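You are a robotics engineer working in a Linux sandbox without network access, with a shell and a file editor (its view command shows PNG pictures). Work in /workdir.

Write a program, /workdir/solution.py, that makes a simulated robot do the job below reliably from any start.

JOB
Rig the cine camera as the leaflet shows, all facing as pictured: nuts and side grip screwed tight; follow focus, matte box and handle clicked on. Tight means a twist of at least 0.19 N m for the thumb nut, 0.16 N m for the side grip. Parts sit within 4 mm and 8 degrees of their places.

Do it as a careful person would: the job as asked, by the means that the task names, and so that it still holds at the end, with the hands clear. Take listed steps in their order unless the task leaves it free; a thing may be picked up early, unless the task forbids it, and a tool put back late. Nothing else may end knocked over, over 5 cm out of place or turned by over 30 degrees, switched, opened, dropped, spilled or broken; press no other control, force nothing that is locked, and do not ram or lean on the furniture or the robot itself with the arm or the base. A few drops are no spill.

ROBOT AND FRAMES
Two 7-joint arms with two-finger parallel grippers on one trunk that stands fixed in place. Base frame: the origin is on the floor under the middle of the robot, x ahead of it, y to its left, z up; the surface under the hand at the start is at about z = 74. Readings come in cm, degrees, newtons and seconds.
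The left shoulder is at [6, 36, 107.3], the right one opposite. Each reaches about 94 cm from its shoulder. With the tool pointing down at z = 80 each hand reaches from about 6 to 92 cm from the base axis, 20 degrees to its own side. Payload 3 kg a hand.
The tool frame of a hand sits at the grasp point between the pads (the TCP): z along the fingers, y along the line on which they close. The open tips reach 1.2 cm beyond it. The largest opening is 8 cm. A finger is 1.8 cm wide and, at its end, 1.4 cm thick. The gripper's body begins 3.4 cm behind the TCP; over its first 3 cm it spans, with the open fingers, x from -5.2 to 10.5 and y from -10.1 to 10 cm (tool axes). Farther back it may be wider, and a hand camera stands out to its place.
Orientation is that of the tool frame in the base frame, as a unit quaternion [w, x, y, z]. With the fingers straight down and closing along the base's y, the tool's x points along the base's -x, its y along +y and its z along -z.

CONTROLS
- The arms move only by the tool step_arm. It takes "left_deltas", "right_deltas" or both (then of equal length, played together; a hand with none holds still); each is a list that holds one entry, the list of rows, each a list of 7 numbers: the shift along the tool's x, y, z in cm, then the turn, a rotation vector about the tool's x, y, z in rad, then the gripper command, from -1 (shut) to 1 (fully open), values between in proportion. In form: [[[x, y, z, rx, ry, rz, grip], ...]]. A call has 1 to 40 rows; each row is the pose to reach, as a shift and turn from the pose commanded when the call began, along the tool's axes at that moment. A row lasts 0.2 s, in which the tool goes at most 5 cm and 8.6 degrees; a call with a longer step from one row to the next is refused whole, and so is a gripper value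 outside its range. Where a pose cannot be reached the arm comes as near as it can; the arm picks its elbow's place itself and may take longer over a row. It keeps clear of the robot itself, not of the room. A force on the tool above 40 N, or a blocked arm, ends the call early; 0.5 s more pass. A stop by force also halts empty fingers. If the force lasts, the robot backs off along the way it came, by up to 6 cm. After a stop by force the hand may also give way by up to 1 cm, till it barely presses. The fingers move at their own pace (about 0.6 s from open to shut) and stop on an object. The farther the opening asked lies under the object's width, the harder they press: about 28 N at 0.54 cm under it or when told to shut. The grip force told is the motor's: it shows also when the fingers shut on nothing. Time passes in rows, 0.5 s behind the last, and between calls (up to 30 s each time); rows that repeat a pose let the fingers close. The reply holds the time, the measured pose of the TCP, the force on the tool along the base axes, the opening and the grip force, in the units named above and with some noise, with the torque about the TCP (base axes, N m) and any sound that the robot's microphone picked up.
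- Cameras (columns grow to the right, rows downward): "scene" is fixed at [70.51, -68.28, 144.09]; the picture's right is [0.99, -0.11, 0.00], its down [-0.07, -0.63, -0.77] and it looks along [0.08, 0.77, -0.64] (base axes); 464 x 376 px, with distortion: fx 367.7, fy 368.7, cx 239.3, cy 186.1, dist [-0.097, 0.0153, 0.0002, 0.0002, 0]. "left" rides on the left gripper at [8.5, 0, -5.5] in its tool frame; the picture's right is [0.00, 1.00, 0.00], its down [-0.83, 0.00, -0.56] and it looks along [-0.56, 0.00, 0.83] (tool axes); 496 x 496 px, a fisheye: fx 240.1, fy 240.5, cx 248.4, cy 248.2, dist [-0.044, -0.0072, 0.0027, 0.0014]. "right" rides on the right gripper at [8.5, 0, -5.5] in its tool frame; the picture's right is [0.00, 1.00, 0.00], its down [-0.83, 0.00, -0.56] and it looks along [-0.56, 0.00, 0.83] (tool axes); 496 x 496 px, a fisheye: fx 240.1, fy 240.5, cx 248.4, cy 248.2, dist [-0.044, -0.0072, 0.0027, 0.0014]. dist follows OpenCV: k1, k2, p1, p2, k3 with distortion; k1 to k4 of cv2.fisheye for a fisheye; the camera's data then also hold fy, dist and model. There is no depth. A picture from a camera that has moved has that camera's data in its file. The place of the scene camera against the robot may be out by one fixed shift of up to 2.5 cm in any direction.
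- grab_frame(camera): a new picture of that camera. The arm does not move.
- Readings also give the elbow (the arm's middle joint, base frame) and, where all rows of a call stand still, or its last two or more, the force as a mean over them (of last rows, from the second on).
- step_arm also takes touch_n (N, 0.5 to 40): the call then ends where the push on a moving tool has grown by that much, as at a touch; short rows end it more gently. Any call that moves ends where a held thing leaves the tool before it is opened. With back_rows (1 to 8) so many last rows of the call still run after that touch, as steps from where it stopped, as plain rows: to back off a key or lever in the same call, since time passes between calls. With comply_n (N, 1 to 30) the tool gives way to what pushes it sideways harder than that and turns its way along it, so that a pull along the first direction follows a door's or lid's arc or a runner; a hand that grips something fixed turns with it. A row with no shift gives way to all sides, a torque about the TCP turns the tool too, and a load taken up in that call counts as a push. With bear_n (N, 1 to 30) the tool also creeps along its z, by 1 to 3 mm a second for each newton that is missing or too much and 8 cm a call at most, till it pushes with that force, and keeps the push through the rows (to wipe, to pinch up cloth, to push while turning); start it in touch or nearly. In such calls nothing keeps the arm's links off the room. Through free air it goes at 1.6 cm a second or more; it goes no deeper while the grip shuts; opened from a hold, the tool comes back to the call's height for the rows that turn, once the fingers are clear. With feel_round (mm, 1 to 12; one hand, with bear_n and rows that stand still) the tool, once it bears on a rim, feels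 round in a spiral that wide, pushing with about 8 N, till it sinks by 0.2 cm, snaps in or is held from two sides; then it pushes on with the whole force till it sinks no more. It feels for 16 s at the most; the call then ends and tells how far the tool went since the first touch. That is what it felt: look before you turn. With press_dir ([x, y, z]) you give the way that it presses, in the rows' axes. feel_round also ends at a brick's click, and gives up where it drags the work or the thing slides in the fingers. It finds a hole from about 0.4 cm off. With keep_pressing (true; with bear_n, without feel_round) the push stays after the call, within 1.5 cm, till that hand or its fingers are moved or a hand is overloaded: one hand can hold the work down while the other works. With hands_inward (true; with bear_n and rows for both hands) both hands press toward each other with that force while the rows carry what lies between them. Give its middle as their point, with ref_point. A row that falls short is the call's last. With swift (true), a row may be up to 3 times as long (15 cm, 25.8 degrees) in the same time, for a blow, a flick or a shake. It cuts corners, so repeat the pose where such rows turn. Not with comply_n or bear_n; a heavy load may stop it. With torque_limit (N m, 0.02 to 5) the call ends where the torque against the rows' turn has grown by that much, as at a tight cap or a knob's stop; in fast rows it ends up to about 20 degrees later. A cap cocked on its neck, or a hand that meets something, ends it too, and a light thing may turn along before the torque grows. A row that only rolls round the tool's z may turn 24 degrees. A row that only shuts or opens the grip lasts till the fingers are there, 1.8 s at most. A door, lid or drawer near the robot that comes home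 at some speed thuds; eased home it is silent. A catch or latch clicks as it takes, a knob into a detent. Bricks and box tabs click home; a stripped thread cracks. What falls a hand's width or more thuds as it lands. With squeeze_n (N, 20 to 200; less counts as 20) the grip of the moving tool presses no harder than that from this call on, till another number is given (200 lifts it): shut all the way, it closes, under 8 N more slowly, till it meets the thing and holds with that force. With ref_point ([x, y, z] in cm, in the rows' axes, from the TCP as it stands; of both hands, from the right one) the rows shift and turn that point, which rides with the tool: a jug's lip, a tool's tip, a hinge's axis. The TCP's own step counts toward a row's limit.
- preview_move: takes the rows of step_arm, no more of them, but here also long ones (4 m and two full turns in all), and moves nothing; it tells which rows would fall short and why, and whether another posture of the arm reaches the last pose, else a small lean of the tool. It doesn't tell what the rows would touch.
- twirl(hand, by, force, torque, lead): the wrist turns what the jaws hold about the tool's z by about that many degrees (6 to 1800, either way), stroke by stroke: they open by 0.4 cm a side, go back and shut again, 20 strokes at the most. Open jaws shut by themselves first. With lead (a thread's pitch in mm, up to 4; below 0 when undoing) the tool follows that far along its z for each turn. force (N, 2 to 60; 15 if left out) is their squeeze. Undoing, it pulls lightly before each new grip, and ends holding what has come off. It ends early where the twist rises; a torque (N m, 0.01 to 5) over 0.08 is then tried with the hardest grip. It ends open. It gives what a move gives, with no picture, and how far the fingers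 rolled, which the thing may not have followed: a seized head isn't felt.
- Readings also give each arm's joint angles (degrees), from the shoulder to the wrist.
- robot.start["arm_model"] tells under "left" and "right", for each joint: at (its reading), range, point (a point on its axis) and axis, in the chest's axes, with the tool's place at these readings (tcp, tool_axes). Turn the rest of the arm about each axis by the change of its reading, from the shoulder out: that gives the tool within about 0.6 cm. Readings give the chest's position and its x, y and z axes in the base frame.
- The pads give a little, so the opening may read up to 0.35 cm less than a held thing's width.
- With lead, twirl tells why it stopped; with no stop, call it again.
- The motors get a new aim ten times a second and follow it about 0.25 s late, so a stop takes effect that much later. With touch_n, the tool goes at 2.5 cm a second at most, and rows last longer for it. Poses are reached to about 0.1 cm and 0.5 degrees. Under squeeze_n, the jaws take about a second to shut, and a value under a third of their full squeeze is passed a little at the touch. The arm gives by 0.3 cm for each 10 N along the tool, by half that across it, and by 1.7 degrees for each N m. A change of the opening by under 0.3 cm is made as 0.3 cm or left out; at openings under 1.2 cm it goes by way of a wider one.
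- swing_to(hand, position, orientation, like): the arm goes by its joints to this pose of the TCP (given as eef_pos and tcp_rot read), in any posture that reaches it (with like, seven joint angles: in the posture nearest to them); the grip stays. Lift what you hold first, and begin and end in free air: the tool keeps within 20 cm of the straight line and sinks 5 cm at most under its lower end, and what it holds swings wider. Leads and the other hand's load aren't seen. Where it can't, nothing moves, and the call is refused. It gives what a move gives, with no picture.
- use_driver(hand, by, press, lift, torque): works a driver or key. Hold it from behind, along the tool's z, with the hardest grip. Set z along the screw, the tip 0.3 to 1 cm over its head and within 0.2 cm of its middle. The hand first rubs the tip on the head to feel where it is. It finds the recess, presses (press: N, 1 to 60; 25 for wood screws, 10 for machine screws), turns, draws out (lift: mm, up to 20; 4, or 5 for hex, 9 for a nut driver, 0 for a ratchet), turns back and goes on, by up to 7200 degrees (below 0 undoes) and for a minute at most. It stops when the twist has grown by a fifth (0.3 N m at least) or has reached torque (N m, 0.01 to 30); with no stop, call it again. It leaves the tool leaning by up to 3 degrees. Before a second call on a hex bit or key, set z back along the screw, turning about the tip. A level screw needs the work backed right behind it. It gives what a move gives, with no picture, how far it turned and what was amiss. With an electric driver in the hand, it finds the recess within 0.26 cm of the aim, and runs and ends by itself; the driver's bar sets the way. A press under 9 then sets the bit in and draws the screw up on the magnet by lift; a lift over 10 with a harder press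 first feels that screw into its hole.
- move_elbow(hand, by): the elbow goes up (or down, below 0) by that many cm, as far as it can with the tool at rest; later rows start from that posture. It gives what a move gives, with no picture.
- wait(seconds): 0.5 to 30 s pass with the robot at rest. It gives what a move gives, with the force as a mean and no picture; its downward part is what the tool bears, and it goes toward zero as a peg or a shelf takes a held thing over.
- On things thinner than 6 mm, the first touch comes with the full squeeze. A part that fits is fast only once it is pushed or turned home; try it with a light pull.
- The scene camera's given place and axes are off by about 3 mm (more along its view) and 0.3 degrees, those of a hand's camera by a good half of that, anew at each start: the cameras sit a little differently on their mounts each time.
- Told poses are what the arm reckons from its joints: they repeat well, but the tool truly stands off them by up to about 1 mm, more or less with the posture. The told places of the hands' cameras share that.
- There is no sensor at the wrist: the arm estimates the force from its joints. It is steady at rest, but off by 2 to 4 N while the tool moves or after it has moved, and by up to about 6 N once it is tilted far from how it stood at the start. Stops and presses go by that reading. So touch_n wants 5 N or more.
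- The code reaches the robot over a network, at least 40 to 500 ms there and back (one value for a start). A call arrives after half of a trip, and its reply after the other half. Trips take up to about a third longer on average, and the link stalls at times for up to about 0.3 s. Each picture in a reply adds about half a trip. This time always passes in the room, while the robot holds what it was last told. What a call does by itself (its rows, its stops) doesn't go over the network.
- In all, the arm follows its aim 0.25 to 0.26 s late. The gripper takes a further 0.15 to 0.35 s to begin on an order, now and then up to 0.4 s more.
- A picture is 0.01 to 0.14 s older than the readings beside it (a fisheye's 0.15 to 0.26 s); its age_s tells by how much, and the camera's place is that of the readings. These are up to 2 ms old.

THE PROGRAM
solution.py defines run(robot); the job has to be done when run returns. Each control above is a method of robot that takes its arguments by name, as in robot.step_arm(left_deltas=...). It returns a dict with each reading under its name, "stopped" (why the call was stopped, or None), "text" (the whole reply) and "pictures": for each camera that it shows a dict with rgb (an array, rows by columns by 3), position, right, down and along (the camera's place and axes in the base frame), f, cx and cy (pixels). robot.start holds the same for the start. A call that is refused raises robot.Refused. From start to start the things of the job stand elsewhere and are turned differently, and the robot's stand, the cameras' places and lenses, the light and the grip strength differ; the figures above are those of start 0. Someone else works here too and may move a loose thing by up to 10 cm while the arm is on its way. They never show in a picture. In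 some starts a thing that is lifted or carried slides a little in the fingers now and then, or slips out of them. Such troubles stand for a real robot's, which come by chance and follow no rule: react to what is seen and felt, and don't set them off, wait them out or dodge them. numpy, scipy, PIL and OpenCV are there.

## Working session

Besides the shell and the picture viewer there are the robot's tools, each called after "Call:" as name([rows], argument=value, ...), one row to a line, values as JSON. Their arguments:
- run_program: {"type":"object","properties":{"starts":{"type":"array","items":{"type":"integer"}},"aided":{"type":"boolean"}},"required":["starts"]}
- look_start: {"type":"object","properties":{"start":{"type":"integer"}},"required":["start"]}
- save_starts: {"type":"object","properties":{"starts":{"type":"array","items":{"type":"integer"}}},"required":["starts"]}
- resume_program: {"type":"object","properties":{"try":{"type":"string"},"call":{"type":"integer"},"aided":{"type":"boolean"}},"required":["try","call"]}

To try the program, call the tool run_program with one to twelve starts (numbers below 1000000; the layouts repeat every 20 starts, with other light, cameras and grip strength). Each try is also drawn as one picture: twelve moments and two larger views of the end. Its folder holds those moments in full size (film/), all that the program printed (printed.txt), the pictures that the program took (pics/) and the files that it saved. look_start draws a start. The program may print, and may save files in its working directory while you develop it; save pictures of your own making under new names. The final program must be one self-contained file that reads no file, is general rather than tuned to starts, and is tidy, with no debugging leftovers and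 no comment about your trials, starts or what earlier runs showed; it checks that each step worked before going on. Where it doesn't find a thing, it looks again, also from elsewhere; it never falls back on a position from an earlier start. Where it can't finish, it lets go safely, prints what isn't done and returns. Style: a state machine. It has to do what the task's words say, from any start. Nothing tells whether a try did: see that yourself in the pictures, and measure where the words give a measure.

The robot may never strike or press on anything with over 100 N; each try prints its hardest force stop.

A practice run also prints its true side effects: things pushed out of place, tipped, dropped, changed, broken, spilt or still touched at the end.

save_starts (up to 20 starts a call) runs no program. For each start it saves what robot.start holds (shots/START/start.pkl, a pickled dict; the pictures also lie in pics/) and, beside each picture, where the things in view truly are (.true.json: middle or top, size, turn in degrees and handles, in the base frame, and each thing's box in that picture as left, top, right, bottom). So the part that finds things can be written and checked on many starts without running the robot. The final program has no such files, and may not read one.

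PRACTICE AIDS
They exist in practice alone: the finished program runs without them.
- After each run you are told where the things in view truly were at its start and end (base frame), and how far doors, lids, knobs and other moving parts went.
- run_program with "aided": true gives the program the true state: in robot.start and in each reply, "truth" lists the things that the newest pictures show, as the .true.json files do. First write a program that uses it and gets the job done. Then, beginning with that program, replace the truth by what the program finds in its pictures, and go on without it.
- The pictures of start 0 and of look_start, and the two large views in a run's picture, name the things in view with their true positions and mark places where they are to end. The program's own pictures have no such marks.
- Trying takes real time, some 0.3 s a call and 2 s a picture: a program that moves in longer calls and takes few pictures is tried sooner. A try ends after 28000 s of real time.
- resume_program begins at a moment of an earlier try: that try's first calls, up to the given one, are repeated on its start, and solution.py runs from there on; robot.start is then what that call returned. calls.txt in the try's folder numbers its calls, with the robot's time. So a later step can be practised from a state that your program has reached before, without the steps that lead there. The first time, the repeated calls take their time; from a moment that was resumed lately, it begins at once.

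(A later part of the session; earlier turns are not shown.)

```bash
cd /workdir && wc -l src/*.py && cat src/70_plan.py
```

```text
    92 src/00_head.py
   161 src/10_shape.py
   143 src/20_models.py
   162 src/25_kinds.py
   133 src/30_view.py
   132 src/35_fit.py
   258 src/40_find.py
   242 src/50_arm.py
   274 src/60_scene.py
   254 src/70_plan.py
   412 src/80_job.py
  2263 total


# ---------------------------------------------------------------- planning

STANDOFF = 7.0


class Move:
    """A hand takes a part with its tool at `grip` in the part's frame, and brings it to `goal`."""

    def __init__(self, hand, pinch, grip, goal, mounts):
        self.hand, self.pinch, self.grip, self.goal, self.mounts = hand, pinch, grip, goal, mounts
        self.opening = self.parting = self.path = None


class Planner:
    """Chooses hands, grips, places and routes that keep clear of everything known."""

    def __init__(self, scene):
        self.scene = scene
        self.random = np.random.default_rng(0)
        self.ignored = []

    def usable(self, kind, grips, place, floor=None):
        """Those of the grips that are open to a part at that place, drawn back as far as the floor asks."""
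        floor = self.scene.ground.level(place[:3, 3]) if floor is None else floor
        for number, (pinch, grip) in enumerate(grips):
            tool = place @ grip
            if lean(tool) < 62 and abs(tool[2, 1]) < 0.38:
                short = floor + 0.15 - lowest(gripper(tool, pinch.openings[-1]))
                grip = backed(grip, max(0, short / -tool[2, 2]))
                if kind.bites(pinch, grip):
                    yield number, pinch, grip

    def opening(self, hand, part, place, pinch, grip, margin):
        """The widest opening at which the hand gets to the grip and away again, or None."""
        scene = self.scene
        if not part.kind.admits(pinch, grip):
            return None
        others = scene.bodies(part, *self.ignored) + scene.ground.rims + gripper(scene.other(hand).home, 8)
        for opening in pinch.openings:
            bodies = [body for by in (0, 2, 4.5, STANDOFF) for body in gripper(backed(place @ grip, by), opening)]
            if clearance(bodies, others, margin) >= margin and scene.ground.headroom(bodies) > 0 \
                    and clearance(bodies, [(part.kind.shape, place)], 0.03) >= 0.03:
                return opening
        return None

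    def can_take(self, part, place, move):
        move.opening = self.opening(move.hand, part, place, move.pinch, move.grip, 0.2)
        return move.opening and move.hand.reaches(place @ move.grip)

    def can_leave(self, part, move):
        move.parting = self.opening(move.hand, part, move.goal, move.pinch, move.grip, 0.04)
        return move.parting and move.hand.reaches(move.goal @ move.grip)

    def effort(self, part, pinch, hand, *tools):
        """A price for that pinch with the hand at these poses; after setbacks chance has a say in it."""
        return sum(0.002 * lean(tool) ** 2 + 0.03 * lean(tool) + hand.strain(tool) for tool in tools) \
            + pinch.price + 5 * part.blamed.count(pinch) + self.random.uniform(0, 3 * part.setbacks)

    def mounting(self, part, place):
        """A move that takes the part from that place straight to its seat, or None."""
        options = []
        for (_, pinch, grip), hand in itertools.product(self.usable(part.kind, part.kind.grips, place), self.scene.hands):
            if pinch.mounts and lean(grip) <= part.leeway and hand.strain(place @ grip) < 20 \
                    and self.opening(hand, part, place, pinch, grip, 0.2):
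                for seat in part.seats():
                    watch = abs(wrap(heading(inverse(self.scene.base.place) @ seat @ grip) - part.bearing))
                    cost = self.effort(part, pinch, hand, place @ grip, seat @ grip) + 0.2 * lean(grip) + 0.04 * watch \
                        + 3 * pinch.shallowness(grip) + abs(spin_between(place, seat)) * (0.1 if part.kind.fold else 0.01)
                    options.append((cost, Move(hand, pinch, grip, seat, True)))
        options.sort(key=lambda option: option[0])
        return next((move for _, move in options[:60] if self.can_take(part, place, move) and self.can_leave(part, move)), None)

    def hops(self, part):
        """For each rest how many more regrasps it takes to mount the part, and the grips it allows."""
        kind, hand = part.kind, self.scene.hands[0]
        allowed = [{number: grip for number, _, grip in self.usable(kind, kind.all_grips, rest, 0)} for rest in kind.rests]
        wanted = {number for number, (pinch, grip) in enumerate(kind.all_grips) if pinch.mounts and lean(grip) <= part.leeway
                  and any(self.opening(hand, part, seat, pinch, grip, 0.04) for seat in part.seats()[:2])}
        hops = {}
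        for count in range(3):
            hops = {rest: count for rest, grips in enumerate(allowed) if kind.stands(rest, 3.5) and wanted & grips.keys()} | hops
            wanted = {number for rest in hops for number in allowed[rest]}
        return hops, allowed

    def spots(self, part, hand):
        """Free places on the table, the handiest first."""
        ground = self.scene.ground
        free = distance_transform_edt(~ground.grid.footprint(self.scene.bodies(part)))[::5, ::5] * ground.grid.size
        cells, room = ground.grid.cells[::5, ::5], ground.room[::5, ::5]
        cost = 0.5 * np.maximum(np.abs(np.linalg.norm(cells - hand.shoulder, axis=-1) - 56) - 8, 0) - np.minimum(free, 12) \
            - np.minimum(room, 7) + 0.15 * np.linalg.norm(cells - part.place[:2, 3], axis=-1)
        fit = (room > 3) & (free > 5)
        return cells[fit][np.argsort(cost[fit])[:8]]

    def regrasps(self, part, place, hops, allowed):
        """Moves that take the part from that place, each with a rest to set it down in, the best first."""
        kind, options = part.kind, []
        prices = {rest: 20 * count + 30 * (not kind.stands(rest)) for rest, count in hops.items()}
        for number, pinch, grip in self.usable(kind, kind.all_grips, place):
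            for rest, hand in itertools.product(hops, self.scene.hands):
                if number in allowed[rest]:
                    drawn = max(grip, allowed[rest][number], key=pinch.shallowness)
                    cost = prices[rest] + self.effort(part, pinch, hand, place @ drawn) \
                        + 0.002 * lean(kind.rests[rest] @ drawn) ** 2 + 3 * pinch.shallowness(drawn)
                    options.append((cost, Move(hand, pinch, drawn, None, False), rest))
        options.sort(key=lambda option: option[0])
        return ((move, rest) for _, move, rest in options if self.can_take(part, place, move))

    def parking(self, part):
        """A move that sets the part down where it can be taken better, or None."""
        hops, allowed = self.hops(part)
        for move, rest in itertools.islice(self.regrasps(part, part.place, hops, allowed), 6):
            nearer = {other: count for other, count in hops.items() if count < hops[rest]}
            for goal in self.placings(part, move, rest):
                if any(self.regrasps(part, goal, nearer, allowed)) if nearer else self.mounting(part, goal):
                    return move
        return None

    def placings(self, part, move, rest):
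        """Lead the move to one free spot of the table after another, and yield each such goal."""
        kind, move.mounts = part.kind, False
        for spot in self.spots(part, move.hand):
            goals = [pose((*spot, TABLE), turn("z", yaw)) @ kind.rests[rest] for yaw in range(0, 360, 30)]
            for move.goal in sorted(goals, key=lambda goal: abs(spin_between(part.place @ move.grip, goal @ move.grip))):
                if self.scene.ground.margin(apply(move.goal, kind.shape.corners)) > 0.5 and self.can_leave(part, move):
                    yield move.goal

    def clearing(self, part):
        """A loose neighbour that is in the way of taking the part, and a move that sets it aside."""
        loose = [other for other in self.scene.parts if not other.mounted and other is not part and other.place is not None]
        for other in sorted(loose, key=lambda other: clearance([other.body], [part.body], 12))[:4]:
            self.ignored = [other]
            helps = self.mounting(part, part.place) or self.parking(part)
            self.ignored = []
            move = helps and self.parking(other)
            if move:
                return other, move
        return part, None

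    def route(self, hand, end):
        """Poses from the hand's aim up and across over everything, and poses from there down to `end`; or None."""
        scene, start = self.scene, hand.aim
        others = scene.bodies() + gripper(scene.other(hand).tool, 8)
        step = 3.0 if scene.load(hand, start) else 4.5

        def movers(tool):
            return gripper(tool, hand.opening) + scene.load(hand, tool)

        def clear(tool, floor):
            bodies = movers(tool)
            return lowest(bodies) > floor and clearance(bodies, others, 1.5) >= 1.5 \
                and (scene.ground is None or scene.ground.headroom(bodies) > 1.5)

        outward = np.r_[unit((start + end)[:2, 3] / 2 - hand.shoulder), 0]
        for bow, spin in itertools.product((0, 10, -10), both_ways(spin_between(start, end))):
            far = np.linalg.norm((end - start)[:2, 3]) > 4 or abs(spin) > 25 or bow
            misses = 0
            for height in np.arange(min(start[2, 3], end[2, 3]), 120, 2.0):
                first, last = (shifted(tool, max(0, height - tool[2, 3]) * UP) for tool in (start, end))
                across = between(first, last, spin, step, 8, bow * outward)
                if misses < 4 and all(clear(tool, TABLE + (11.5 if far else 1.5)) for tool in [first, last] + across):
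                    legs = between(start, first, 0, step) + [first] + across + [last], between(last, end, 0, 0.5) + [end]
                    if hand.arm.follow(legs[0] + legs[1][::-8][::-1], hand.joints, 9):
                        return legs
                    misses += 1
        return None

    def stroke(self, hand, part, tool, opening):
        """The widest free roll round a screw: the hand's pose in the middle of it, and half its angle."""
        others, room = self.scene.bodies(part), []
        for way in BOTH:
            angle, joints = 0, hand.joints
            while angle < 200:
                rolled = tool @ pose(rot=turn("z", way * (angle + 5)))
                track = hand.arm.follow([rolled], joints, 15)
                if not track or clearance(gripper(rolled, opening), others, 0.25) < 0.25:
                    break
                angle, joints = angle + 5, track[0]
            room.append(angle)
        half = min(100, sum(room) / 2)
        return tool @ pose(rot=turn("z", np.clip(0, half - room[0], room[1] - half))), half

    # The base is first brought to where both hands can work on it.

    def base_room(self):
        """A map of the distance to the loose parts and the leaflet, and points that cover the base."""
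        scene, grid = self.scene, self.scene.ground.grid
        taken = grid.footprint(scene.bodies(*scene.rig())) | (scene.ground.tall > 0) | ~scene.ground.top
        wire = BASE.shape.wire
        return distance_transform_edt(~taken) * grid.size, wire[np.unique(np.round(wire[:, :2] / 1.5), axis=0, return_index=True)[1]]

    def base_price(self, cells, yaw, room, cover):
        """How ill the base would stand at these places: out of reach, cramped or on a tray."""
        ground, spin = self.scene.ground, turn("z", yaw)[:2, :2].T
        sole = np.array([(x, y) for x in np.linspace(-10.5, 13.4, 13) for y in (-5, 5)] + [(9.4, -9.1), (12.5, -9.1)])
        margin = ground.margin(cells[:, None] + sole @ spin)
        gap = room[ground.grid.index(cells[:, None] + cover[:, :2] @ spin)].min(-1)
        reach = np.max([np.linalg.norm(cells + at @ spin - hand.shoulder, axis=-1)
                        for hand in self.scene.hands for at in np.array([(-8, 0), (11, 0)])], 0)
        return 0.5 * np.maximum(reach - 72, 0) + 0.1 * np.maximum(54 - cells[:, 0], 0) + 0.05 * abs(wrap(yaw + 90)) + 2 * np.maximum(2.5 - margin, 0) \
            + np.maximum(4 - gap, 0) + 30 * (margin < 0.6) + 30 * (gap < 1.2)

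    def base_goal(self):
        """The best place for the base, or None where it stands well enough."""
        grid, place = self.scene.ground.grid, self.scene.base.place
        room, cover = self.base_room()
        cells = grid.cells[(np.abs(grid.cells - (62, 0)) < (20, 22)).all(-1)]
        prices = {yaw: self.base_price(cells, yaw, room, cover) for yaw in range(-180, 180, 10)}
        yaw = min(prices, key=lambda yaw: prices[yaw].min())
        if self.base_price(place[None, :2, 3], heading(place), room, cover)[0] < prices[yaw].min() + 2:
            return None
        return pose((*cells[prices[yaw].argmin()], TABLE), turn("z", yaw))

    def base_paths(self, goal):
        """Ways for the base to its goal, turning either way, the roomier one first."""
        grid, place = self.scene.ground.grid, self.scene.base.place
        room, cover = self.base_room()
        short = wrap(heading(goal) - heading(place))
        found = []
        for spin in both_ways(short)[:1 + (abs(short) > 100)]:
            ends = np.array([(*place[:2, 3], 0), (*goal[:2, 3], spin)])
            tries = []
            for _ in range(400):
                shares = np.sort(self.random.uniform(-0.4, 1.4, (2, 2)).clip(0, 1), axis=0)[:, [0, 0, 1]]
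                middle = ends[0] + shares * (ends[1] - ends[0]) + self.random.normal(size=(2, 3)) * (3, 2, 0)
                corners = np.vstack([ends[0], middle, ends[1]])
                track = np.vstack([np.linspace(a, b, int(np.linalg.norm((b - a) / (1.5, 1.5, 6))) + 2)[1:]
                                   for a, b in zip(corners, corners[1:])])
                spun = np.exp(1j * np.radians(track[:, 2:] + heading(place))) * (cover[:, 0] + 1j * cover[:, 1])
                gaps = room[grid.index(track[:, None, :2] + np.stack([spun.real, spun.imag], -1))].min(-1)
                tries.append((np.sum(1 + 60 * np.exp(-1.2 * gaps) + 300 * (gaps < 0.6)) + 2 * (track[:, 0] - ends[:, 0].max()).clip(0).sum(), track))
            found.append(min(tries, key=lambda pair: pair[0]))
        return [[pose((x, y, TABLE), turn("z", heading(place) + spin)) for x, y, spin in track]
                for _, track in sorted(found, key=lambda pair: pair[0])]

    def base_move(self, goal):
        """A move that carries the base to its goal or, out of reach for that, drags it nearer."""
        base = self.scene.base
        nearer = shifted(base.place, 10 * unit(goal[:3, 3] - base.place[:3, 3]))
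        ways = [(True, path) for path in self.base_paths(goal)] + [(False, between(base.place, nearer, 0, 1.0))]
        for lifts, path in ways:
            options = [(self.effort(base, pinch, hand, base.place @ grip, path[-1] @ grip) + 0.5 * lean(grip), hand, pinch, grip)
                       for _, pinch, grip in self.usable(BASE, BASE.grips, base.place, TABLE + (3.9 if lifts else 1.0))
                       for hand in self.scene.hands if pinch.inside == lifts and lean(grip) < (20 if lifts else 35)]
            for _, hand, pinch, grip in sorted(options, key=lambda option: option[0]):
                move = Move(hand, pinch, grip, path[-1], False)
                move.path, others = path, self.scene.bodies(*self.scene.rig())
                if self.can_take(base, base.place, move) and self.can_leave(base, move) \
                        and hand.arm.follow([place @ grip for place in path], hand.reaches(base.place @ grip)[0]) \
                        and all(clearance(gripper(place @ grip, 5), others, 0.5) >= 0.5 for place in path):
                    return move
        return None
```

```bash
cd /workdir && cat src/80_job.py
```

```text
# ---------------------------------------------------------------- the state machine

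STATIONS = [[((50, 38), 0), ((68, 38), 0), ((68, 12), 0), ((50, 12), 0)],
            [((44, 54), 0), ((62, 52), 40), ((58, 28), -60), ((72, 24), 0), ((62, 2), 0), ((44, 4), -30)]]


class Job:
    """Each state is a method that does its step, checks it and returns the next state."""

    def __init__(self, robot):
        self.link = Link(robot)
        self.scene = Scene(self.link)
        self.planner = Planner(self.scene)
        self.part, self.move = self.scene.base, None
        self.misses, self.lost = 0, False

    def run(self):
        state = self.survey
        while state:
            try:
                state = state()
            except Trouble as trouble:
                print(f"{self.part.name}: {trouble}")
                self.part.setbacks += 1
                if state == self.grasp:
                    self.part.blamed.append(self.move.pinch)
                self.lost = isinstance(trouble, Lost)
                state = self.recover if self.part.setbacks <= 8 else None
        self.finish()

    # Motions and checks that several states share.

    def go(self, hand, poses, **options):
        """Play the poses; a stop, a shortfall or a lost load is trouble."""
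        reply = hand.play(poses, **options)
        self.check_hold()
        if reply["stopped"] or gap_between(hand.tool, poses[-1])[0] > 1.0:
            raise Trouble(f"the {hand.side} hand was held up: {reply['stopped'] or 'it fell short'}")

    def travel(self, hand, end):
        """Send the other hand home, and bring this one over everything to `end`."""
        self.go_home(self.scene.other(hand))
        legs = (self.scene.holds(hand) or not hand.wound_up()) and self.planner.route(hand, end)
        if not legs:
            self.go_home(hand)
            legs = self.planner.route(hand, end)
        self.go_along(hand, legs)

    def go_home(self, hand):
        if hand.wound_up() or gap_between(hand.tool, hand.home)[0] > 3:
            legs = self.planner.route(hand, hand.home)
            if self.scene.holds(hand) or legs and not hand.wound_up():
                self.go_along(hand, legs)
            else:
                hand.swing_home()

    def go_along(self, hand, legs):
        if not legs:
            raise Trouble(f"the {hand.side} hand finds no way")
        across, down = legs
        if len(down) > 3:
            self.go(hand, across)
            self.go(hand, down, touch_n=12)
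        else:
            self.go(hand, across + down)
        hand.trim()

    def look_from(self, hand, tool):
        """A view from that pose, or from as much higher as the rig asks."""
        scene = self.scene
        hanging = lowest(gripper(tool, 8) + scene.load(hand, tool))
        top = max((apply(place, shape.corners)[:, 2].max() for shape, place in scene.bodies()), default=0)
        self.travel(hand, shifted(tool, max(0, top + 3 - hanging) * UP))
        return scene.look(hand)

    def look_round(self, spot):
        """Views of one spot from several sides."""
        hand = self.scene.hands[int(spot[1] < 0)]
        tools = [pose((*spot[:2], 99), turn("z", hand.sign * yaw) @ DOWN) @ pose((4, 0, 0)) for yaw in (70, -50, -150)]
        return [self.look_from(hand, tool) for tool in tools if hand.reaches(backed(tool, -STANDOFF))]

    def check_hold(self):
        hold = self.scene.hold
        if hold and not hold.firm():
            self.scene.hold = None
            if hold.part is not self.scene.base:
                hold.part.place = hold.where()
                hold.part.lose()
            raise Trouble("it slipped out of the fingers")

    def open_hand(self, opening):
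        hold = self.scene.hold
        self.scene.put(hold.part, hold.where())
        self.scene.hold = None
        hold.hand.open_to(opening)

    def close_hand(self):
        pinch, hand = self.move.pinch, self.move.hand
        opening = hand.asked
        hand.open_to(8 if pinch.inside else 0)
        if abs(hand.opening - pinch.width) > 0.5:
            hand.open_to(opening)
            raise Trouble("the fingers didn't close on it")

    def draw_back(self, hand):
        near, far = backed(hand.aim, 1.5), backed(hand.aim, STANDOFF)
        self.go(hand, between(hand.aim, near, 0, 0.75) + between(near, far, 0, 2) + [far])

    def let_go(self, opening):
        self.open_hand(opening)
        self.draw_back(self.move.hand)

    def lower(self):
        """Put what is held straight down on whatever is under it."""
        if self.scene.hold:
            hand = self.scene.hold.hand
            drop = lowest(self.scene.load(hand, hand.tool) + gripper(hand.tool, hand.opening)) - TABLE + 1
            hand.play(between(hand.aim, shifted(hand.aim, -drop * UP), 0, 0.25),
                      touch_n=22 if self.part is self.scene.base else 7)
            self.let_go(self.move.parting)

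    def divert(self):
        """Make a free spot of the table the held part's goal."""
        move, kind = copy.copy(self.move), self.part.kind
        rest = np.argmax([place[2, :3] @ self.scene.hold.where()[2, :3] for place in kind.rests])
        if next(self.planner.placings(self.part, move, rest), None) is not None:
            self.move = move

    def offset(self):
        """Where the held part is, seen from its goal."""
        return (inverse(self.move.goal) @ self.scene.hold.where())[:3, 3]

    def seated(self):
        """Whether the held part is down on its seat, or on the start of its thread."""
        part = self.part
        x, y, z = self.offset()
        return np.hypot(x, y) < 0.7 and z < part.thread + min(0.5, 0.55 * (part.entry - part.thread))

    def sprung(self):
        """Whether the catch of the part, or of what it sits on, was heard to spring open."""
        return self.link.catch == "pop" and (self.part.clicks or self.part.host.clicks)

    def sink(self):
        """Lower the held part till it touches, slowly where it meets its host and where it comes to sit."""
        part, hand = self.part, self.move.hand
        heights = [self.offset()[2]]
        while heights[-1] > part.thread - 0.45:
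            heights.append(heights[-1] - (0.5 if part.thread + 0.9 < heights[-1] < part.entry - 0.3 else 0.15))
        hand.play([shifted(hand.aim, (height - heights[0]) * self.move.goal[:3, 2]) for height in heights], touch_n=7)

    def over_goal(self, height):
        return self.scene.hold.tool_for(self.move.goal @ pose((0, 0, height)))

    # The states.

    def survey(self):
        """Look over the whole table, from other stations after a miss, and find all things."""
        scene, part, views = self.scene, self.part, []
        for hand in scene.hands:
            for (x, y), yaw in STATIONS[self.misses % len(STATIONS)]:
                views.append(self.look_from(hand, pose((x, hand.sign * y, 103), turn("z", hand.sign * yaw) @ DOWN)))
        if part.place is None and part.last is not None:
            views += self.look_round(part.spot(part.last))
        if scene.ground is None:
            for hand in scene.hands:
                hand.calibrate(views)
        self.misses += 1
        scene.take_stock(views, part)
        if part.place is None:
            raise Trouble("it isn't to be seen")
        self.misses -= 1
        if scene.hold:
            return self.bring
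        scene.check_rig(views)
        return None if all(part.mounted for part in scene.parts) else self.choose

    def choose(self):
        """Go on with the leaflet's next part; after the last one, look the rig over."""
        part = self.part = next((part for part in self.scene.parts if not part.mounted), self.part)
        if part.mounted or part.place is None:
            return self.survey
        if part.fastened and part.sits(part.place):
            part.place, part.mounted = part.seat_near(part.place), True
            return self.choose
        return self.plan

    def plan(self):
        part, planner = self.part, self.planner
        if part is self.scene.base:
            goal = planner.base_goal() if part.setbacks < 5 else None
            self.move = None if goal is None else planner.base_move(goal)
            if self.move is None:
                part.mounted = True
                return self.choose
        else:
            self.move = planner.mounting(part, part.place) or planner.parking(part)
            if self.move is None:
                self.part, self.move = planner.clearing(part)
            if self.move is None:
                part.doubt()
                raise Trouble("no hand can take it as it lies")
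        return self.approach

    def approach(self):
        """Stand the open hand off the part and make sure of the part's place."""
        part, move, hand = self.part, self.move, self.move.hand
        planned = part.place
        hand.open_to(move.opening)
        self.travel(hand, backed(planned @ move.grip, STANDOFF))
        if not self.scene.refit_loose(part, [self.scene.look(hand)]):
            if part is not self.scene.base:
                part.doubt()
            raise Trouble("it is no longer where it was seen")
        part.place = min((part.place @ twin for twin in part.kind.twins()),
                         key=lambda place: gap_between(place, planned)[1])
        distance, angle = gap_between(planned, part.place)
        return self.plan if distance > 1.2 or angle > 20 else self.grasp

    def grasp(self):
        part, move, hand = self.part, self.move, self.move.hand
        tool = part.place @ move.grip
        self.go(hand, between(hand.aim, backed(tool, STANDOFF - 1)))
        near = backed(tool, 1)
        hand.play(between(hand.aim, near, 0, 0.5) + between(near, tool, 0, 0.25) + [tool], touch_n=7)
        if gap_between(hand.tool, tool)[0] > 0.4:
            raise Trouble("the fingers met something on the way to it")
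        self.close_hand()
        self.scene.hold = Hold(hand, part)
        if move.path:
            return self.shift_base
        if not self.sprung():
            self.link.catch = None
        if move.mounts and (part.clicks or part.winding or self.sprung()) and self.seated():
            return self.fasten
        part.fastened, part.wound = False, 0
        self.go(hand, between(hand.aim, shifted(hand.aim, 2.4 * UP), 0, 0.5), touch_n=20)
        return self.bring

    def shift_base(self):
        """Carry the base just over the trays' rims, or drag it, and see where it has come to stand."""
        move, hand, hold = self.move, self.move.hand, self.scene.hold
        lift = 2.3 * UP * move.pinch.inside
        self.go(hand, between(hand.aim, shifted(hand.aim, lift), 0, 0.4)
                + [shifted(hold.tool_for(place), lift) for place in move.path])
        self.go(hand, between(hand.aim, hold.tool_for(move.goal), 0, 0.4) + [hold.tool_for(move.goal)])
        self.let_go(move.parting)
        if not self.scene.refit_rig([self.scene.look(hand)], 0.8):
            raise Trouble("it isn't where it was set down")
        return self.choose

    def bring(self):
        return self.align if self.move.mounts else self.set_down

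    def set_down(self):
        """Put the part on a free spot of the table, to take it anew."""
        scene, move, hand = self.scene, self.move, self.move.hand
        self.travel(hand, shifted(scene.hold.tool_for(move.goal), 5 * UP))
        scene.refit_held([scene.look(hand)])
        tool = scene.hold.tool_for(move.goal)
        self.go(hand, between(hand.aim, shifted(tool, 1.5 * UP), None, 1.0))
        hand.play(between(hand.aim, shifted(tool, -0.6 * UP), 0, 0.15), touch_n=6)
        self.check_hold()
        self.let_go(move.parting)
        self.part.place = self.part.kind.tidied(self.part.place)
        if not scene.refit_loose(self.part, [scene.look(hand)]):
            raise Trouble("it didn't stay where it was set down")
        self.part.parkings += 1
        if self.part.parkings > 4:
            raise Trouble("it still can't be mounted from where it lies")
        return self.choose

    def align(self):
        """Hover over the seat and look, till the part hangs right above it."""
        scene, part, move, hand = self.scene, self.part, self.move, self.move.hand
        views = []
        for attempt in range(5):
            move.goal = part.seat_near(move.goal)
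            hover = self.over_goal(part.entry + (0.6 if attempt else 3.5))
            if attempt:
                self.go(hand, between(hand.aim, hover, None, 0.5) + [hover], touch_n=8)
                hand.trim()
            else:
                self.travel(hand, hover)
            views = views[-1:] + [scene.look(hand)]
            if not scene.refit_rig(views, 0.15 if attempt else 0.4):
                raise Lost("the rig is no longer where it was seen")
            if part.host is not scene.base:
                fit = scene.fit(part.host, part.host.place, views, (0.08, 0.08, 0.05, 0.4, 0.4, 0.8))
                part.host.place = fit.place if fit.merit > FAINT else part.host.place
            scene.refit_held(views)
            move.goal = part.seat_near(move.goal)
            distance, angle = gap_between(hand.tool, self.over_goal(part.entry + 0.6))
            if attempt and distance < 0.4 and angle < 2.5:
                return self.insert
        raise Trouble("it doesn't come to hang over its seat")

    def insert(self):
        """Lower the part onto its seat, anew where it rubs; where it stays on a rim, feel for the way in."""
        part, hand = self.part, self.move.hand
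        hand.settle(self.over_goal(part.entry + 0.35))
        for attempt in range(7):
            if attempt < 2 or self.offset()[2] < part.entry - 0.6:
                self.sink()
            elif attempt == 2:
                down = -hand.aim[:3, :3].T @ self.move.goal[:3, 2]
                hand.play([hand.aim] * 2, feel_round=4, bear_n=12, press_dir=down.tolist())
            self.check_hold()
            if self.seated() and (attempt or self.offset()[2] < part.thread + 0.28):
                return self.fasten
        raise Trouble("it doesn't go onto its seat")

    def fasten(self):
        """Screw or click the part on; a catch under it that has sprung open is pushed home too."""
        if self.part.winding:
            return self.screw
        return self.click if self.part.clicks or self.sprung() else self.release

    def click(self):
        """Push the part home till its catch is heard, or holds against a light pull."""
        hand = self.move.hand
        rest = hand.tool
        for depth in (1.15, 1.6):
            if self.link.catch != "snap":
                hand.play(between(hand.aim, shifted(rest, -depth * UP), 0, 0.15), touch_n=30)
                hand.play(between(hand.aim, shifted(rest, -0.1 * UP), 0, 0.5))
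                self.check_hold()
        if self.part.clicks and self.link.catch != "snap":
            rest = hand.tool
            if not hand.play(between(hand.aim, shifted(rest, 0.8 * UP), 0, 0.1), touch_n=9)["stopped"]:
                raise Trouble("it didn't click")
            hand.settle(rest)
            self.link.catch = "snap"
        return self.release

    def screw(self):
        """Turn the part down its thread stroke by stroke, then on in short strokes till two in a row find it tight."""
        part, move, hand = self.part, self.move, self.move.hand
        wide = move.pinch.width + 0.9
        self.open_hand(wide)
        tool = pose(apply(move.goal, move.pinch.centre) - 0.15 * UP, turn("z", heading(hand.tool) + 180) @ DOWN)
        axis, half = self.planner.stroke(hand, part, tool, wide)
        tight = 0
        while tight < 2:
            if part.wound > part.winding + 540:
                part.wound = part.winding
                raise Trouble("it doesn't come tight")
            sweep = np.clip(part.winding - part.wound, 45, 2 * half)
            hand.roll(axis, -half, 22)
            self.close_hand()
            if part.wound >= part.winding:
                stopped = hand.roll(axis, 18 - half, 3, torque_limit=part.torque + 0.04)["stopped"]
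                tight = tight + 1 if stopped else 0
            hand.roll(backed(axis, -part.thread * sweep / part.winding), sweep - half, 16 if sweep > 45 else 7)
            hand.open_to(wide)
            part.wound += sweep
        return self.release

    def release(self):
        """Let go, and see that the part sits at its seat."""
        scene, part, hand = self.scene, self.part, self.move.hand
        if scene.hold:
            self.open_hand(self.move.parting)
        part.place, part.fastened = self.move.goal, True
        self.draw_back(hand)
        if self.sprung():
            part.fastened = False
            raise Trouble("a catch has sprung open")
        views = [scene.look(hand)]
        scene.refit_rig(views, 0.2)
        fit = scene.at_seat(part, views)
        if fit.merit < FAINT or not part.sits(fit.place):
            part.lose()
            raise Trouble("it isn't seen at its seat")
        part.place, part.mounted = part.seat_near(part.place), True
        return self.choose

    def recover(self):
        """After trouble: get the hand clear, then try again with what it holds, or see anew where everything is."""
        scene, part, hold = self.scene, self.part, self.scene.hold
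        hand = self.move.hand if self.move else None
        if hold and part is scene.base:
            self.lower()
        elif hold:
            if hand.play(between(hand.aim, shifted(hand.aim, 2.5 * UP), 0, 0.25), touch_n=12)["stopped"]:
                self.check_hold()
                self.lower()
        elif hand and hand.aim[2, 3] < 100 and hand.arm.follow([backed(hand.aim, 4)], hand.joints):
            hand.play(between(hand.aim, backed(hand.aim, 4), 0, 0.8))
        if self.lost or not scene.hold:
            return self.survey
        hold.tries += 1
        if hold.tries > 2 and part.kind.stands(0):
            self.divert()
        return self.bring

    def finish(self):
        """Put down what is held, take both hands clear and tell what is left to do."""
        steps = [self.divert, self.set_down] if self.scene.hold and self.part is not self.scene.base else []
        steps += [self.lower] + [functools.partial(self.go_home, hand) for hand in self.scene.hands]
        for step in steps:
            try:
                step()
            except Trouble as trouble:
                print(trouble)
        left = [part.name for part in self.scene.parts[1:] if not part.mounted]
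        print("Not done: " + ", ".join(left) if left else "The camera is rigged.")


def run(robot):
    Job(robot).run()
```

```bash
cd /workdir && cat src/25_kinds.py && cat dev/t14.py dev/t15.py dev/mock.py
```

```text
class Pinch:
    """Where the fingers close on a part: along `axis`, on `width` cm round `centre`.

    An inside pinch enters a hollow with the fingers closer together and then spreads them.
    One that doesn't `mount` only serves to move the part about on the table.
    """

    def __init__(self, axis, centre, width, inside=False, mounts=True, price=0):
        self.axis, self.centre, self.width = np.eye(3)["xyz".index(axis)], np.array(centre, float), width
        self.inside, self.mounts, self.price = inside, mounts, price
        self.nearly_shut = width - 0.4 if inside else width + 0.3
        self.openings = [width - 0.9] if inside else [min(8.0, width + more) for more in (2.0, 1.2, 0.55)]

    def shallowness(self, tool):
        return np.linalg.norm(tool[:3, 3] - self.centre)

    def tools(self, first=0, back=0.0):
        """The hand's poses all round the closing line from a first angle on, in the part's frame."""
        ahead = np.array([1.0, 0, 0]) if self.axis[2] else -UP
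        for side, angle in itertools.product(BOTH, range(first - 180, 180, 15)):
            z = Rotation.from_rotvec(self.axis * np.radians(angle)).apply(ahead)
            yield backed(pose(self.centre, np.c_[np.cross(side * self.axis, z), side * self.axis, z]), back)


class Kind:
    """A sort of part.  `fold` counts the turns about its z that leave it the same (0: any).

    `perch` is the height of the rails on which it may lie.
    """

    def __init__(self, solids, pinches, fold=1, perch=0.0):
        self.shape, self.pinches, self.fold, self.perch = Shape(solids), pinches, fold, perch
        self.mass = np.average([solid.corners.mean(0) for solid in solids], 0,
                               [ConvexHull(solid.corners).volume for solid in solids])
        self.rests = [self.tidied(rest) for rest in self.find_rests()]
        self.grips = [(pinch, twin @ tool) for pinch in pinches for tool in pinch.tools()
                      for twin in self.twins()[:1 if fold else 6]]
        self.patterns = {}

    def spare_pinches(self):
        """Pinches wherever two faces of the part lie opposite, dearer the farther from its weight."""
        for k in range(0 if self.fold else 1, 3):
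            axis, across = np.eye(3)[k], np.arange(3) != k
            cells = Grid(self.shape.low[across] - 0.1, self.shape.high[across], 0.2).cells
            points = np.insert(cells, k, 0, axis=-1).reshape(-1, 3)
            back, front = (1e4 - cast([(self.shape, np.eye(4))], eye, unit(points - eye))[0].reshape(cells.shape[:2])
                           for eye in (-1e4 * axis, 1e4 * axis))
            flat = (back + front > 0.5) & (back + front < 7.6)
            for face in (back, front):
                flat &= face > maximum_filter(face, 7) - 0.06
            patch = uniform_filter(1.0 * flat, 7, mode="constant")
            price = 1.5 * np.linalg.norm(cells - self.mass[across], axis=-1) + 10 * (1 - patch)
            price[~flat | (patch < 0.15)] = np.inf
            while price.min() < np.inf:
                at = np.unravel_index(price.argmin(), price.shape)
                centre = np.insert(cells[at], k, (front[at] - back[at]) / 2)
                yield Pinch("xyz"[k], centre, front[at] + back[at], mounts=False, price=3 + price[at])
                price[np.linalg.norm(cells - cells[at], axis=-1) < 0.6 + 0.1 * self.shape.radius] = np.inf

    def all_grips(self):
        """The grips and the spare ones, as far as the hand has room for them round the part."""
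        spare = [(pinch, tool) for pinch in self.spare_pinches() for tool in [*pinch.tools(), *pinch.tools(7, 0.7)]]
        return [(pinch, tool) for pinch, tool in self.grips + spare if self.admits(pinch, tool)]

    def admits(self, pinch, tool):
        """Whether nothing but the pads meets the part as the fingers close."""
        return clearance(gripper(tool, pinch.nearly_shut), [(self.shape, np.eye(4))], 0.01) >= 0

    def bites(self, pinch, tool):
        """Whether the pads, drawn back as they are, still get hold of the part inside their rims."""
        pads = (itertools.product(np.linspace(-0.7, 0.7, 6), [side * (pinch.width / 2 - 0.08)], np.linspace(-0.25, 0.95, 6))
                for side in BOTH)
        return pinch.shallowness(tool) < 0.9 or pinch.shallowness(tool) < 2.2 and not pinch.inside \
            and all(self.shape.distance(apply(tool, list(pad)), 0.01) < 0 for pad in pads)

    def laid(self, down):
        """The pose in which the part touches a level top with the given side down."""
        rot = Rotation.align_vectors([-UP], [down])[0].as_matrix()
        span = self.shape.corners @ rot.T
        return pose(-np.r_[(span.min(0) + span.max(0))[:2] / 2, span[:, 2].min()], rot)

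    def find_rests(self):
        """The poses in which the part lies steadily on a level top, the upright one first."""
        hull = ConvexHull(self.shape.corners)
        depths = -hull.equations @ np.r_[self.mass, 1]
        downs = [-UP]
        for k in np.argsort(depths):
            down = hull.equations[k, :3]
            steady = depths[k] <= depths[hull.equations[:, :3] @ down > 0.97].min() + 1e-6
            inside = (hull.equations @ np.r_[self.mass + (depths[k] - 1e-3) * down, 1] < 0).all()
            if steady and inside and not any(self.alike(down, other, 23) for other in downs):
                downs.append(down)
        return [self.laid(down) for down in downs]

    def tumbles(self):
        """The rests, and poses all round in which the part might lean on other things."""
        downs = [-rest[2, :3] for rest in self.rests]
        for down in unit(np.random.default_rng(0).normal(size=(600, 3))):
            if not any(self.alike(down, other, 17) for other in downs):
                downs.append(down)
        return [self.laid(down) for down in downs]

    def alike(self, one, other, degrees):
        """Whether two directions in the part's frame are the same to it, within that angle."""
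        if not self.fold:
            return abs(np.arccos(np.clip(one[2], -1, 1)) - np.arccos(np.clip(other[2], -1, 1))) < np.radians(degrees)
        return max(one @ other, one * (-1, -1, 1) @ other if self.fold == 2 else 0) > np.cos(np.radians(degrees))

    def twins(self):
        """The turns that leave the part the same."""
        return [pose(rot=turn("z", angle)) for angle in range(0, 360, 360 // (self.fold or 12))]

    def lookalikes(self, place):
        """Half turns of a part that might pass for it: back to front, or right way up."""
        if place[2, 2] < -0.8:
            return [place @ pose(self.mass, turn(axis, 180)) @ pose(-self.mass) for axis in "xy"[:1 + (self.fold == 1)]]
        centre = self.shape.centre
        return [place @ pose(centre, turn("z", 180)) @ pose(-centre)] if self.fold == 1 and place[2, 2] > 0.9 else []

    def stands(self, rest, degrees=8):
        """Whether the part comes back to that rest when it is rocked by this angle."""
        place = self.rests[rest]
        corners = apply(place, self.shape.corners) - apply(place, self.mass)
        rocked = [turn("z", bearing) @ turn("x", degrees) @ UP for bearing in range(0, 360, 30)]
        return (corners @ np.transpose(rocked)).min(0).max() < corners[:, 2].min()

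    def straightened(self, place):
        rot = turn("z", heading(place) if self.fold else 0)
        return pose(apply(place, self.shape.centre) - rot @ self.shape.centre, rot)

    def tidied(self, place):
        """The pose with a round part's y laid level, and a part that nearly stands stood straight."""
        if tilt(place) < 2 + 11 / self.shape.radius and not self.perch:
            return self.straightened(place)
        return place if self.fold else place @ pose(rot=turn("z", np.degrees(np.arctan2(place[2, 1], place[2, 0]))))


def aside(axis, centre, width):
    return Pinch(axis, centre, width, mounts=False)


BASE = Kind(rod_base(), [Pinch("x", (2.45, 0, 5.25), 5.25, inside=True), aside("y", (10.6, 0, 5.4), 6.28)]
            + [aside("y", (-9.77, side * 3, 2.7), 1.46) for side in BOTH])
del BASE.rests[1:]
FOCUS = Kind(follow_focus(), [Pinch("x", (0, 0, 2.0), 1.76), aside("y", (0, -5.13, 3.9), 5.2)])
GRIP = Kind(side_grip(), [Pinch("y", (0, 0, 7.3), 3.0)], fold=0)
POST = Kind(cage_post(), [Pinch("y", (0, 0, 6.3), 1.56)], fold=0)
del POST.rests[2:]
CAMERA = Kind(cine_camera(), [Pinch("y", (-1.5, 0, 5.8), 5.5), Pinch("y", (-1.5, 0, 6.7), 5.5, price=8)])
MATTE = Kind(matte_box(), [Pinch("y", (0.88, 0, 10.3), 3.9, inside=True),
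                           Pinch("y", (1.1, 0, 10.6), 3.9, inside=True, price=8)])
TEAL_FILTER, ORANGE_FILTER = (Kind(filter_frame(paint), [Pinch("y", (0, 0, 9.6), 2.55)], fold=2)
                              for paint in (TEAL, ORANGE))
PLATE = Kind(top_plate(), [Pinch("x", (0, 0, 1.25), 6.98), Pinch("x", (2.1, 0, 2.08), 1.0, price=8)], perch=0.9)
NUT = Kind(thumb_nut(), [Pinch("y", (0, 0, 1.85), 2.5), aside("y", (0, 0, 0.9), 2.5)], fold=0)
MIC = Kind(microphone(), [Pinch("y", (0.15, 0, 2.8), 2.18)])
BATTERY = Kind(battery(), [Pinch("y", (0, 0, 6.0), 5.36), Pinch("x", (0, 0, 6.0), 3.76)], fold=2)
HANDLE = Kind(top_handle(), [Pinch("y", (0, 0, 4.0), 2.1)])
MONITOR = Kind(field_monitor(), [Pinch("x", (0, 0, 6.0), 1.56)])
# every rest of every kind, on the bare table or in its tray: can the planner mount it?
import mock
from mock import *
n=int(sys.argv[1]); rng=np.random.default_rng(n)
class Stop(Exception): pass
for i in map(int,sys.argv[2:]):
    K=leaflet()[i].kind
    for r,rest in enumerate(K.rests):
        if r==0 and not K.stands(0,3.5): continue
        moves=[]
        def HOOK(job):
            sc=job.scene; B=job.planner.base_goal()
            if B is not None: sc.base.place=B
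            for p in sc.parts[:i]:
                if p.host: p.place=p.seats()[0]
                p.mounted=True
            p=sc.parts[i]; spots=job.planner.spots(p,sc.hands[int(p.place[1,3]<0)]); p.place=pose((*spots[rng.integers(len(spots))],TABLE),turn('z',rng.uniform(0,360)))@rest
            job.part=p; del sc.parts[i+1:]; job.finish=lambda:moves.append('DONE' if p.mounted else 'FAILED'); ap=job.approach
            def approach(): m=job.move; moves.append('%s%s%.0f/%.0f>%.0f'%(m.hand.side[0],'M' if m.mounts else '',lean(job.part.place@m.grip),lean(m.goal@m.grip),tilt(m.goal))); assert len(moves)<8; return ap()
            job.approach=approach
        mock.HOOK=HOOK; import io,contextlib; t0=time.time()
        with contextlib.redirect_stdout(io.StringIO()) as o:
            try: test(n,False)
            except Exception as e: moves.append('EXC %r'%e)
        print(leaflet()[i].name,r,'down',np.round(-rest[2,:3],1),' '.join(moves),'%.0fs'%(time.time()-t0),flush=True)
import mock
from mock import *
n,i,r=map(int,sys.argv[1:4]); rng=np.random.default_rng(n)
def HOOK(job):
    sc=job.scene; pl=job.planner; B=pl.base_goal()
    if B is not None: sc.base.place=B
    for p in sc.parts[:i]:
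        if p.host: p.place=p.seats()[0]
        p.mounted=True
    p=sc.parts[i]; K=p.kind; spots=pl.spots(p,sc.hands[int(p.place[1,3]<0)]); p.place=pose((*spots[rng.integers(len(spots))],TABLE),turn('z',rng.uniform(0,360)))@K.rests[r]
    del sc.parts[i+1:]
    hops,allowed=pl.hops(p); print(hops,[len(a) for a in allowed],len(K.all_grips)); us=list(pl.usable(K,K.all_grips,p.place)); print('usable',len(us),[sum(n in allowed[k] for n,_,_ in us) for k in range(len(allowed))])
    for name in('can_take','can_leave','mounting'):
        def w(f,name=name):
            def g(*a): r=f(*a); C[name,bool(r)]=C.get((name,bool(r)),0)+1; return r
            return g
        setattr(pl,name,w(getattr(pl,name)))
    print(pl.parking(p),C); sys.exit()
C={}; mock.HOOK=HOOK; test(n,False)
from sv import *
import os
class Mock:
    class Refused(Exception): pass
    def __init__(s,start):
        s.start=start; s.r={k:v for k,v in start.items() if k!='pictures'}; lk=FakeLink(start); s.H={h:Hand(lk,h) for h in('left','right')}; s.aim={h:s.H[h].tool for h in s.H}; s.j={h:s.H[h].joints for h in s.H}; s.t=0
        s.r.update(stopped=None,text='heard: snap\nrose to the torque')
    def step_arm(s,left_deltas=None,right_deltas=None,**o):
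        h='left' if left_deltas else 'right'; rows=(left_deltas or right_deltas)[0]; assert 1<=len(rows)<=40
        a=s.aim[h]; prev=a; s.t+=.8+.2*len(rows)
        for r in rows:
            T=a@pose(r[:3],Rotation.from_rotvec(r[3:6]).as_matrix()); d,g=gap_between(prev,T); assert d<=5 and g<=8.6 or d<1e-6 and g<24,(d,g); prev=T
            j=s.H[h].arm.solve(T,s.j[h]); assert j is not None and s.H[h].arm.slack(j)>0,('ik',np.round(T[:3,3]),j); s.j[h]=j
        s.r['stopped']='torque' if 'torque_limit' in o else None; s.aim[h]=T; q=Rotation.from_matrix(T[:3,:3]).as_quat(); w=(r[6]+1)*4; m=s.job.move
        if m and m.hand.side==h and (w==0 or w==8 and m.pinch.inside): w=m.pinch.width
        s.r=dict(s.r); s.r.update({h+'_eef_pos':T[:3,3],h+'_tcp_rot':[q[3],*q[:3]],h+'_joint angles':np.degrees(s.j[h]),h+'_grip_width':w}); return s.r
    def swing_to(s,hand,position,orientation,like):
        h=hand; T=s.aim[h]=pose(position,DOWN); s.j[h]=s.H[h].arm.solve(T,np.radians(like)); s.r=dict(s.r); s.r.update({h+'_eef_pos':T[:3,3],h+'_tcp_rot':orientation,h+'_joint angles':np.degrees(s.j[h])}); return s.r
def test(n,verbose):
    L=pickle.load(open(f'runs/018_start{n}/log.pkl','rb')); rb=Mock(L[0][1]); job=Job(rb); rb.job=job; sc=job.scene; cache=f'dev/stock{n}.pkl'
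    if not os.path.exists(cache):
        vs,th=survey(n); sc.take_stock(vs,sc.base); pickle.dump(([p.place for p in sc.parts],sc.ground.__dict__|{'grid':0,'rims':[T for _,T in sc.ground.rims]}),open(cache,'wb'))
    pl,g=pickle.load(open(cache,'rb')); sc.ground=Ground.__new__(Ground); sc.ground.__dict__.update(g); sc.ground.grid=Grid((20,-80),(115,80),.7); sc.ground.rims=[(TRAY_RIM,T) for T in g['rims']]
    for p,T in zip(sc.parts,pl): p.place=T
    if 'HOOK' in globals(): HOOK(job)
    sc.look=lambda h:None; sc.refit_rig=sc.refit_loose=sc.refit_held=lambda *a:True; sc.take_stock=sc.check_rig=lambda *v:None
    class F: merit=1
    def fit(part,guess,*a): f=F(); f.place=guess; return f
    sc.fit=fit; plan=job.plan; out=[]
    def plan2():
        t0=time.time(); r=plan(); m=job.move; p=job.part
        if m:
            B=sc.base.place; s='%s %s p%d %s lean %.0f/%.0f op %.1f/%.1f goal %s %.0f cam %.0f (%.1fs)'%(p.name,m.hand.side[0],(p.kind.pinches+[m.pinch]).index(m.pinch),'mount' if m.mounts else 'MOVE',lean(p.place@m.grip),lean(m.goal@m.grip),m.opening,m.parting,np.round(m.goal[:3,3]),heading(m.goal),heading(inverse(B)@m.goal@m.grip),time.time()-t0)
            if m.pinch not in p.kind.pinches: s+=' at %s %s w%.1f $%.0f'%(m.pinch.axis.argmax(),np.round(m.pinch.centre,1),m.pinch.width,m.pinch.price)
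            if m.path: s+=' from %s %.0f n%d inside %s'%(np.round(p.place[:2,3]),heading(p.place),len(m.path),m.pinch.inside)
            if verbose or not m.mounts or m.pinch.price or lean(p.place@m.grip)>3 or abs(wrap(heading(inverse(B)@m.goal@m.grip)-p.bearing))>20: print('  ',s,flush=True)
        return r
    job.plan=plan2; t0=time.time(); print('start',n); job.run(); print('   sim %.0f cpu %.0f'%(rb.t,time.time()-t0))
if __name__=='__main__':
    for a in sys.argv[1:]: test(int(a),len(sys.argv)==2)
```

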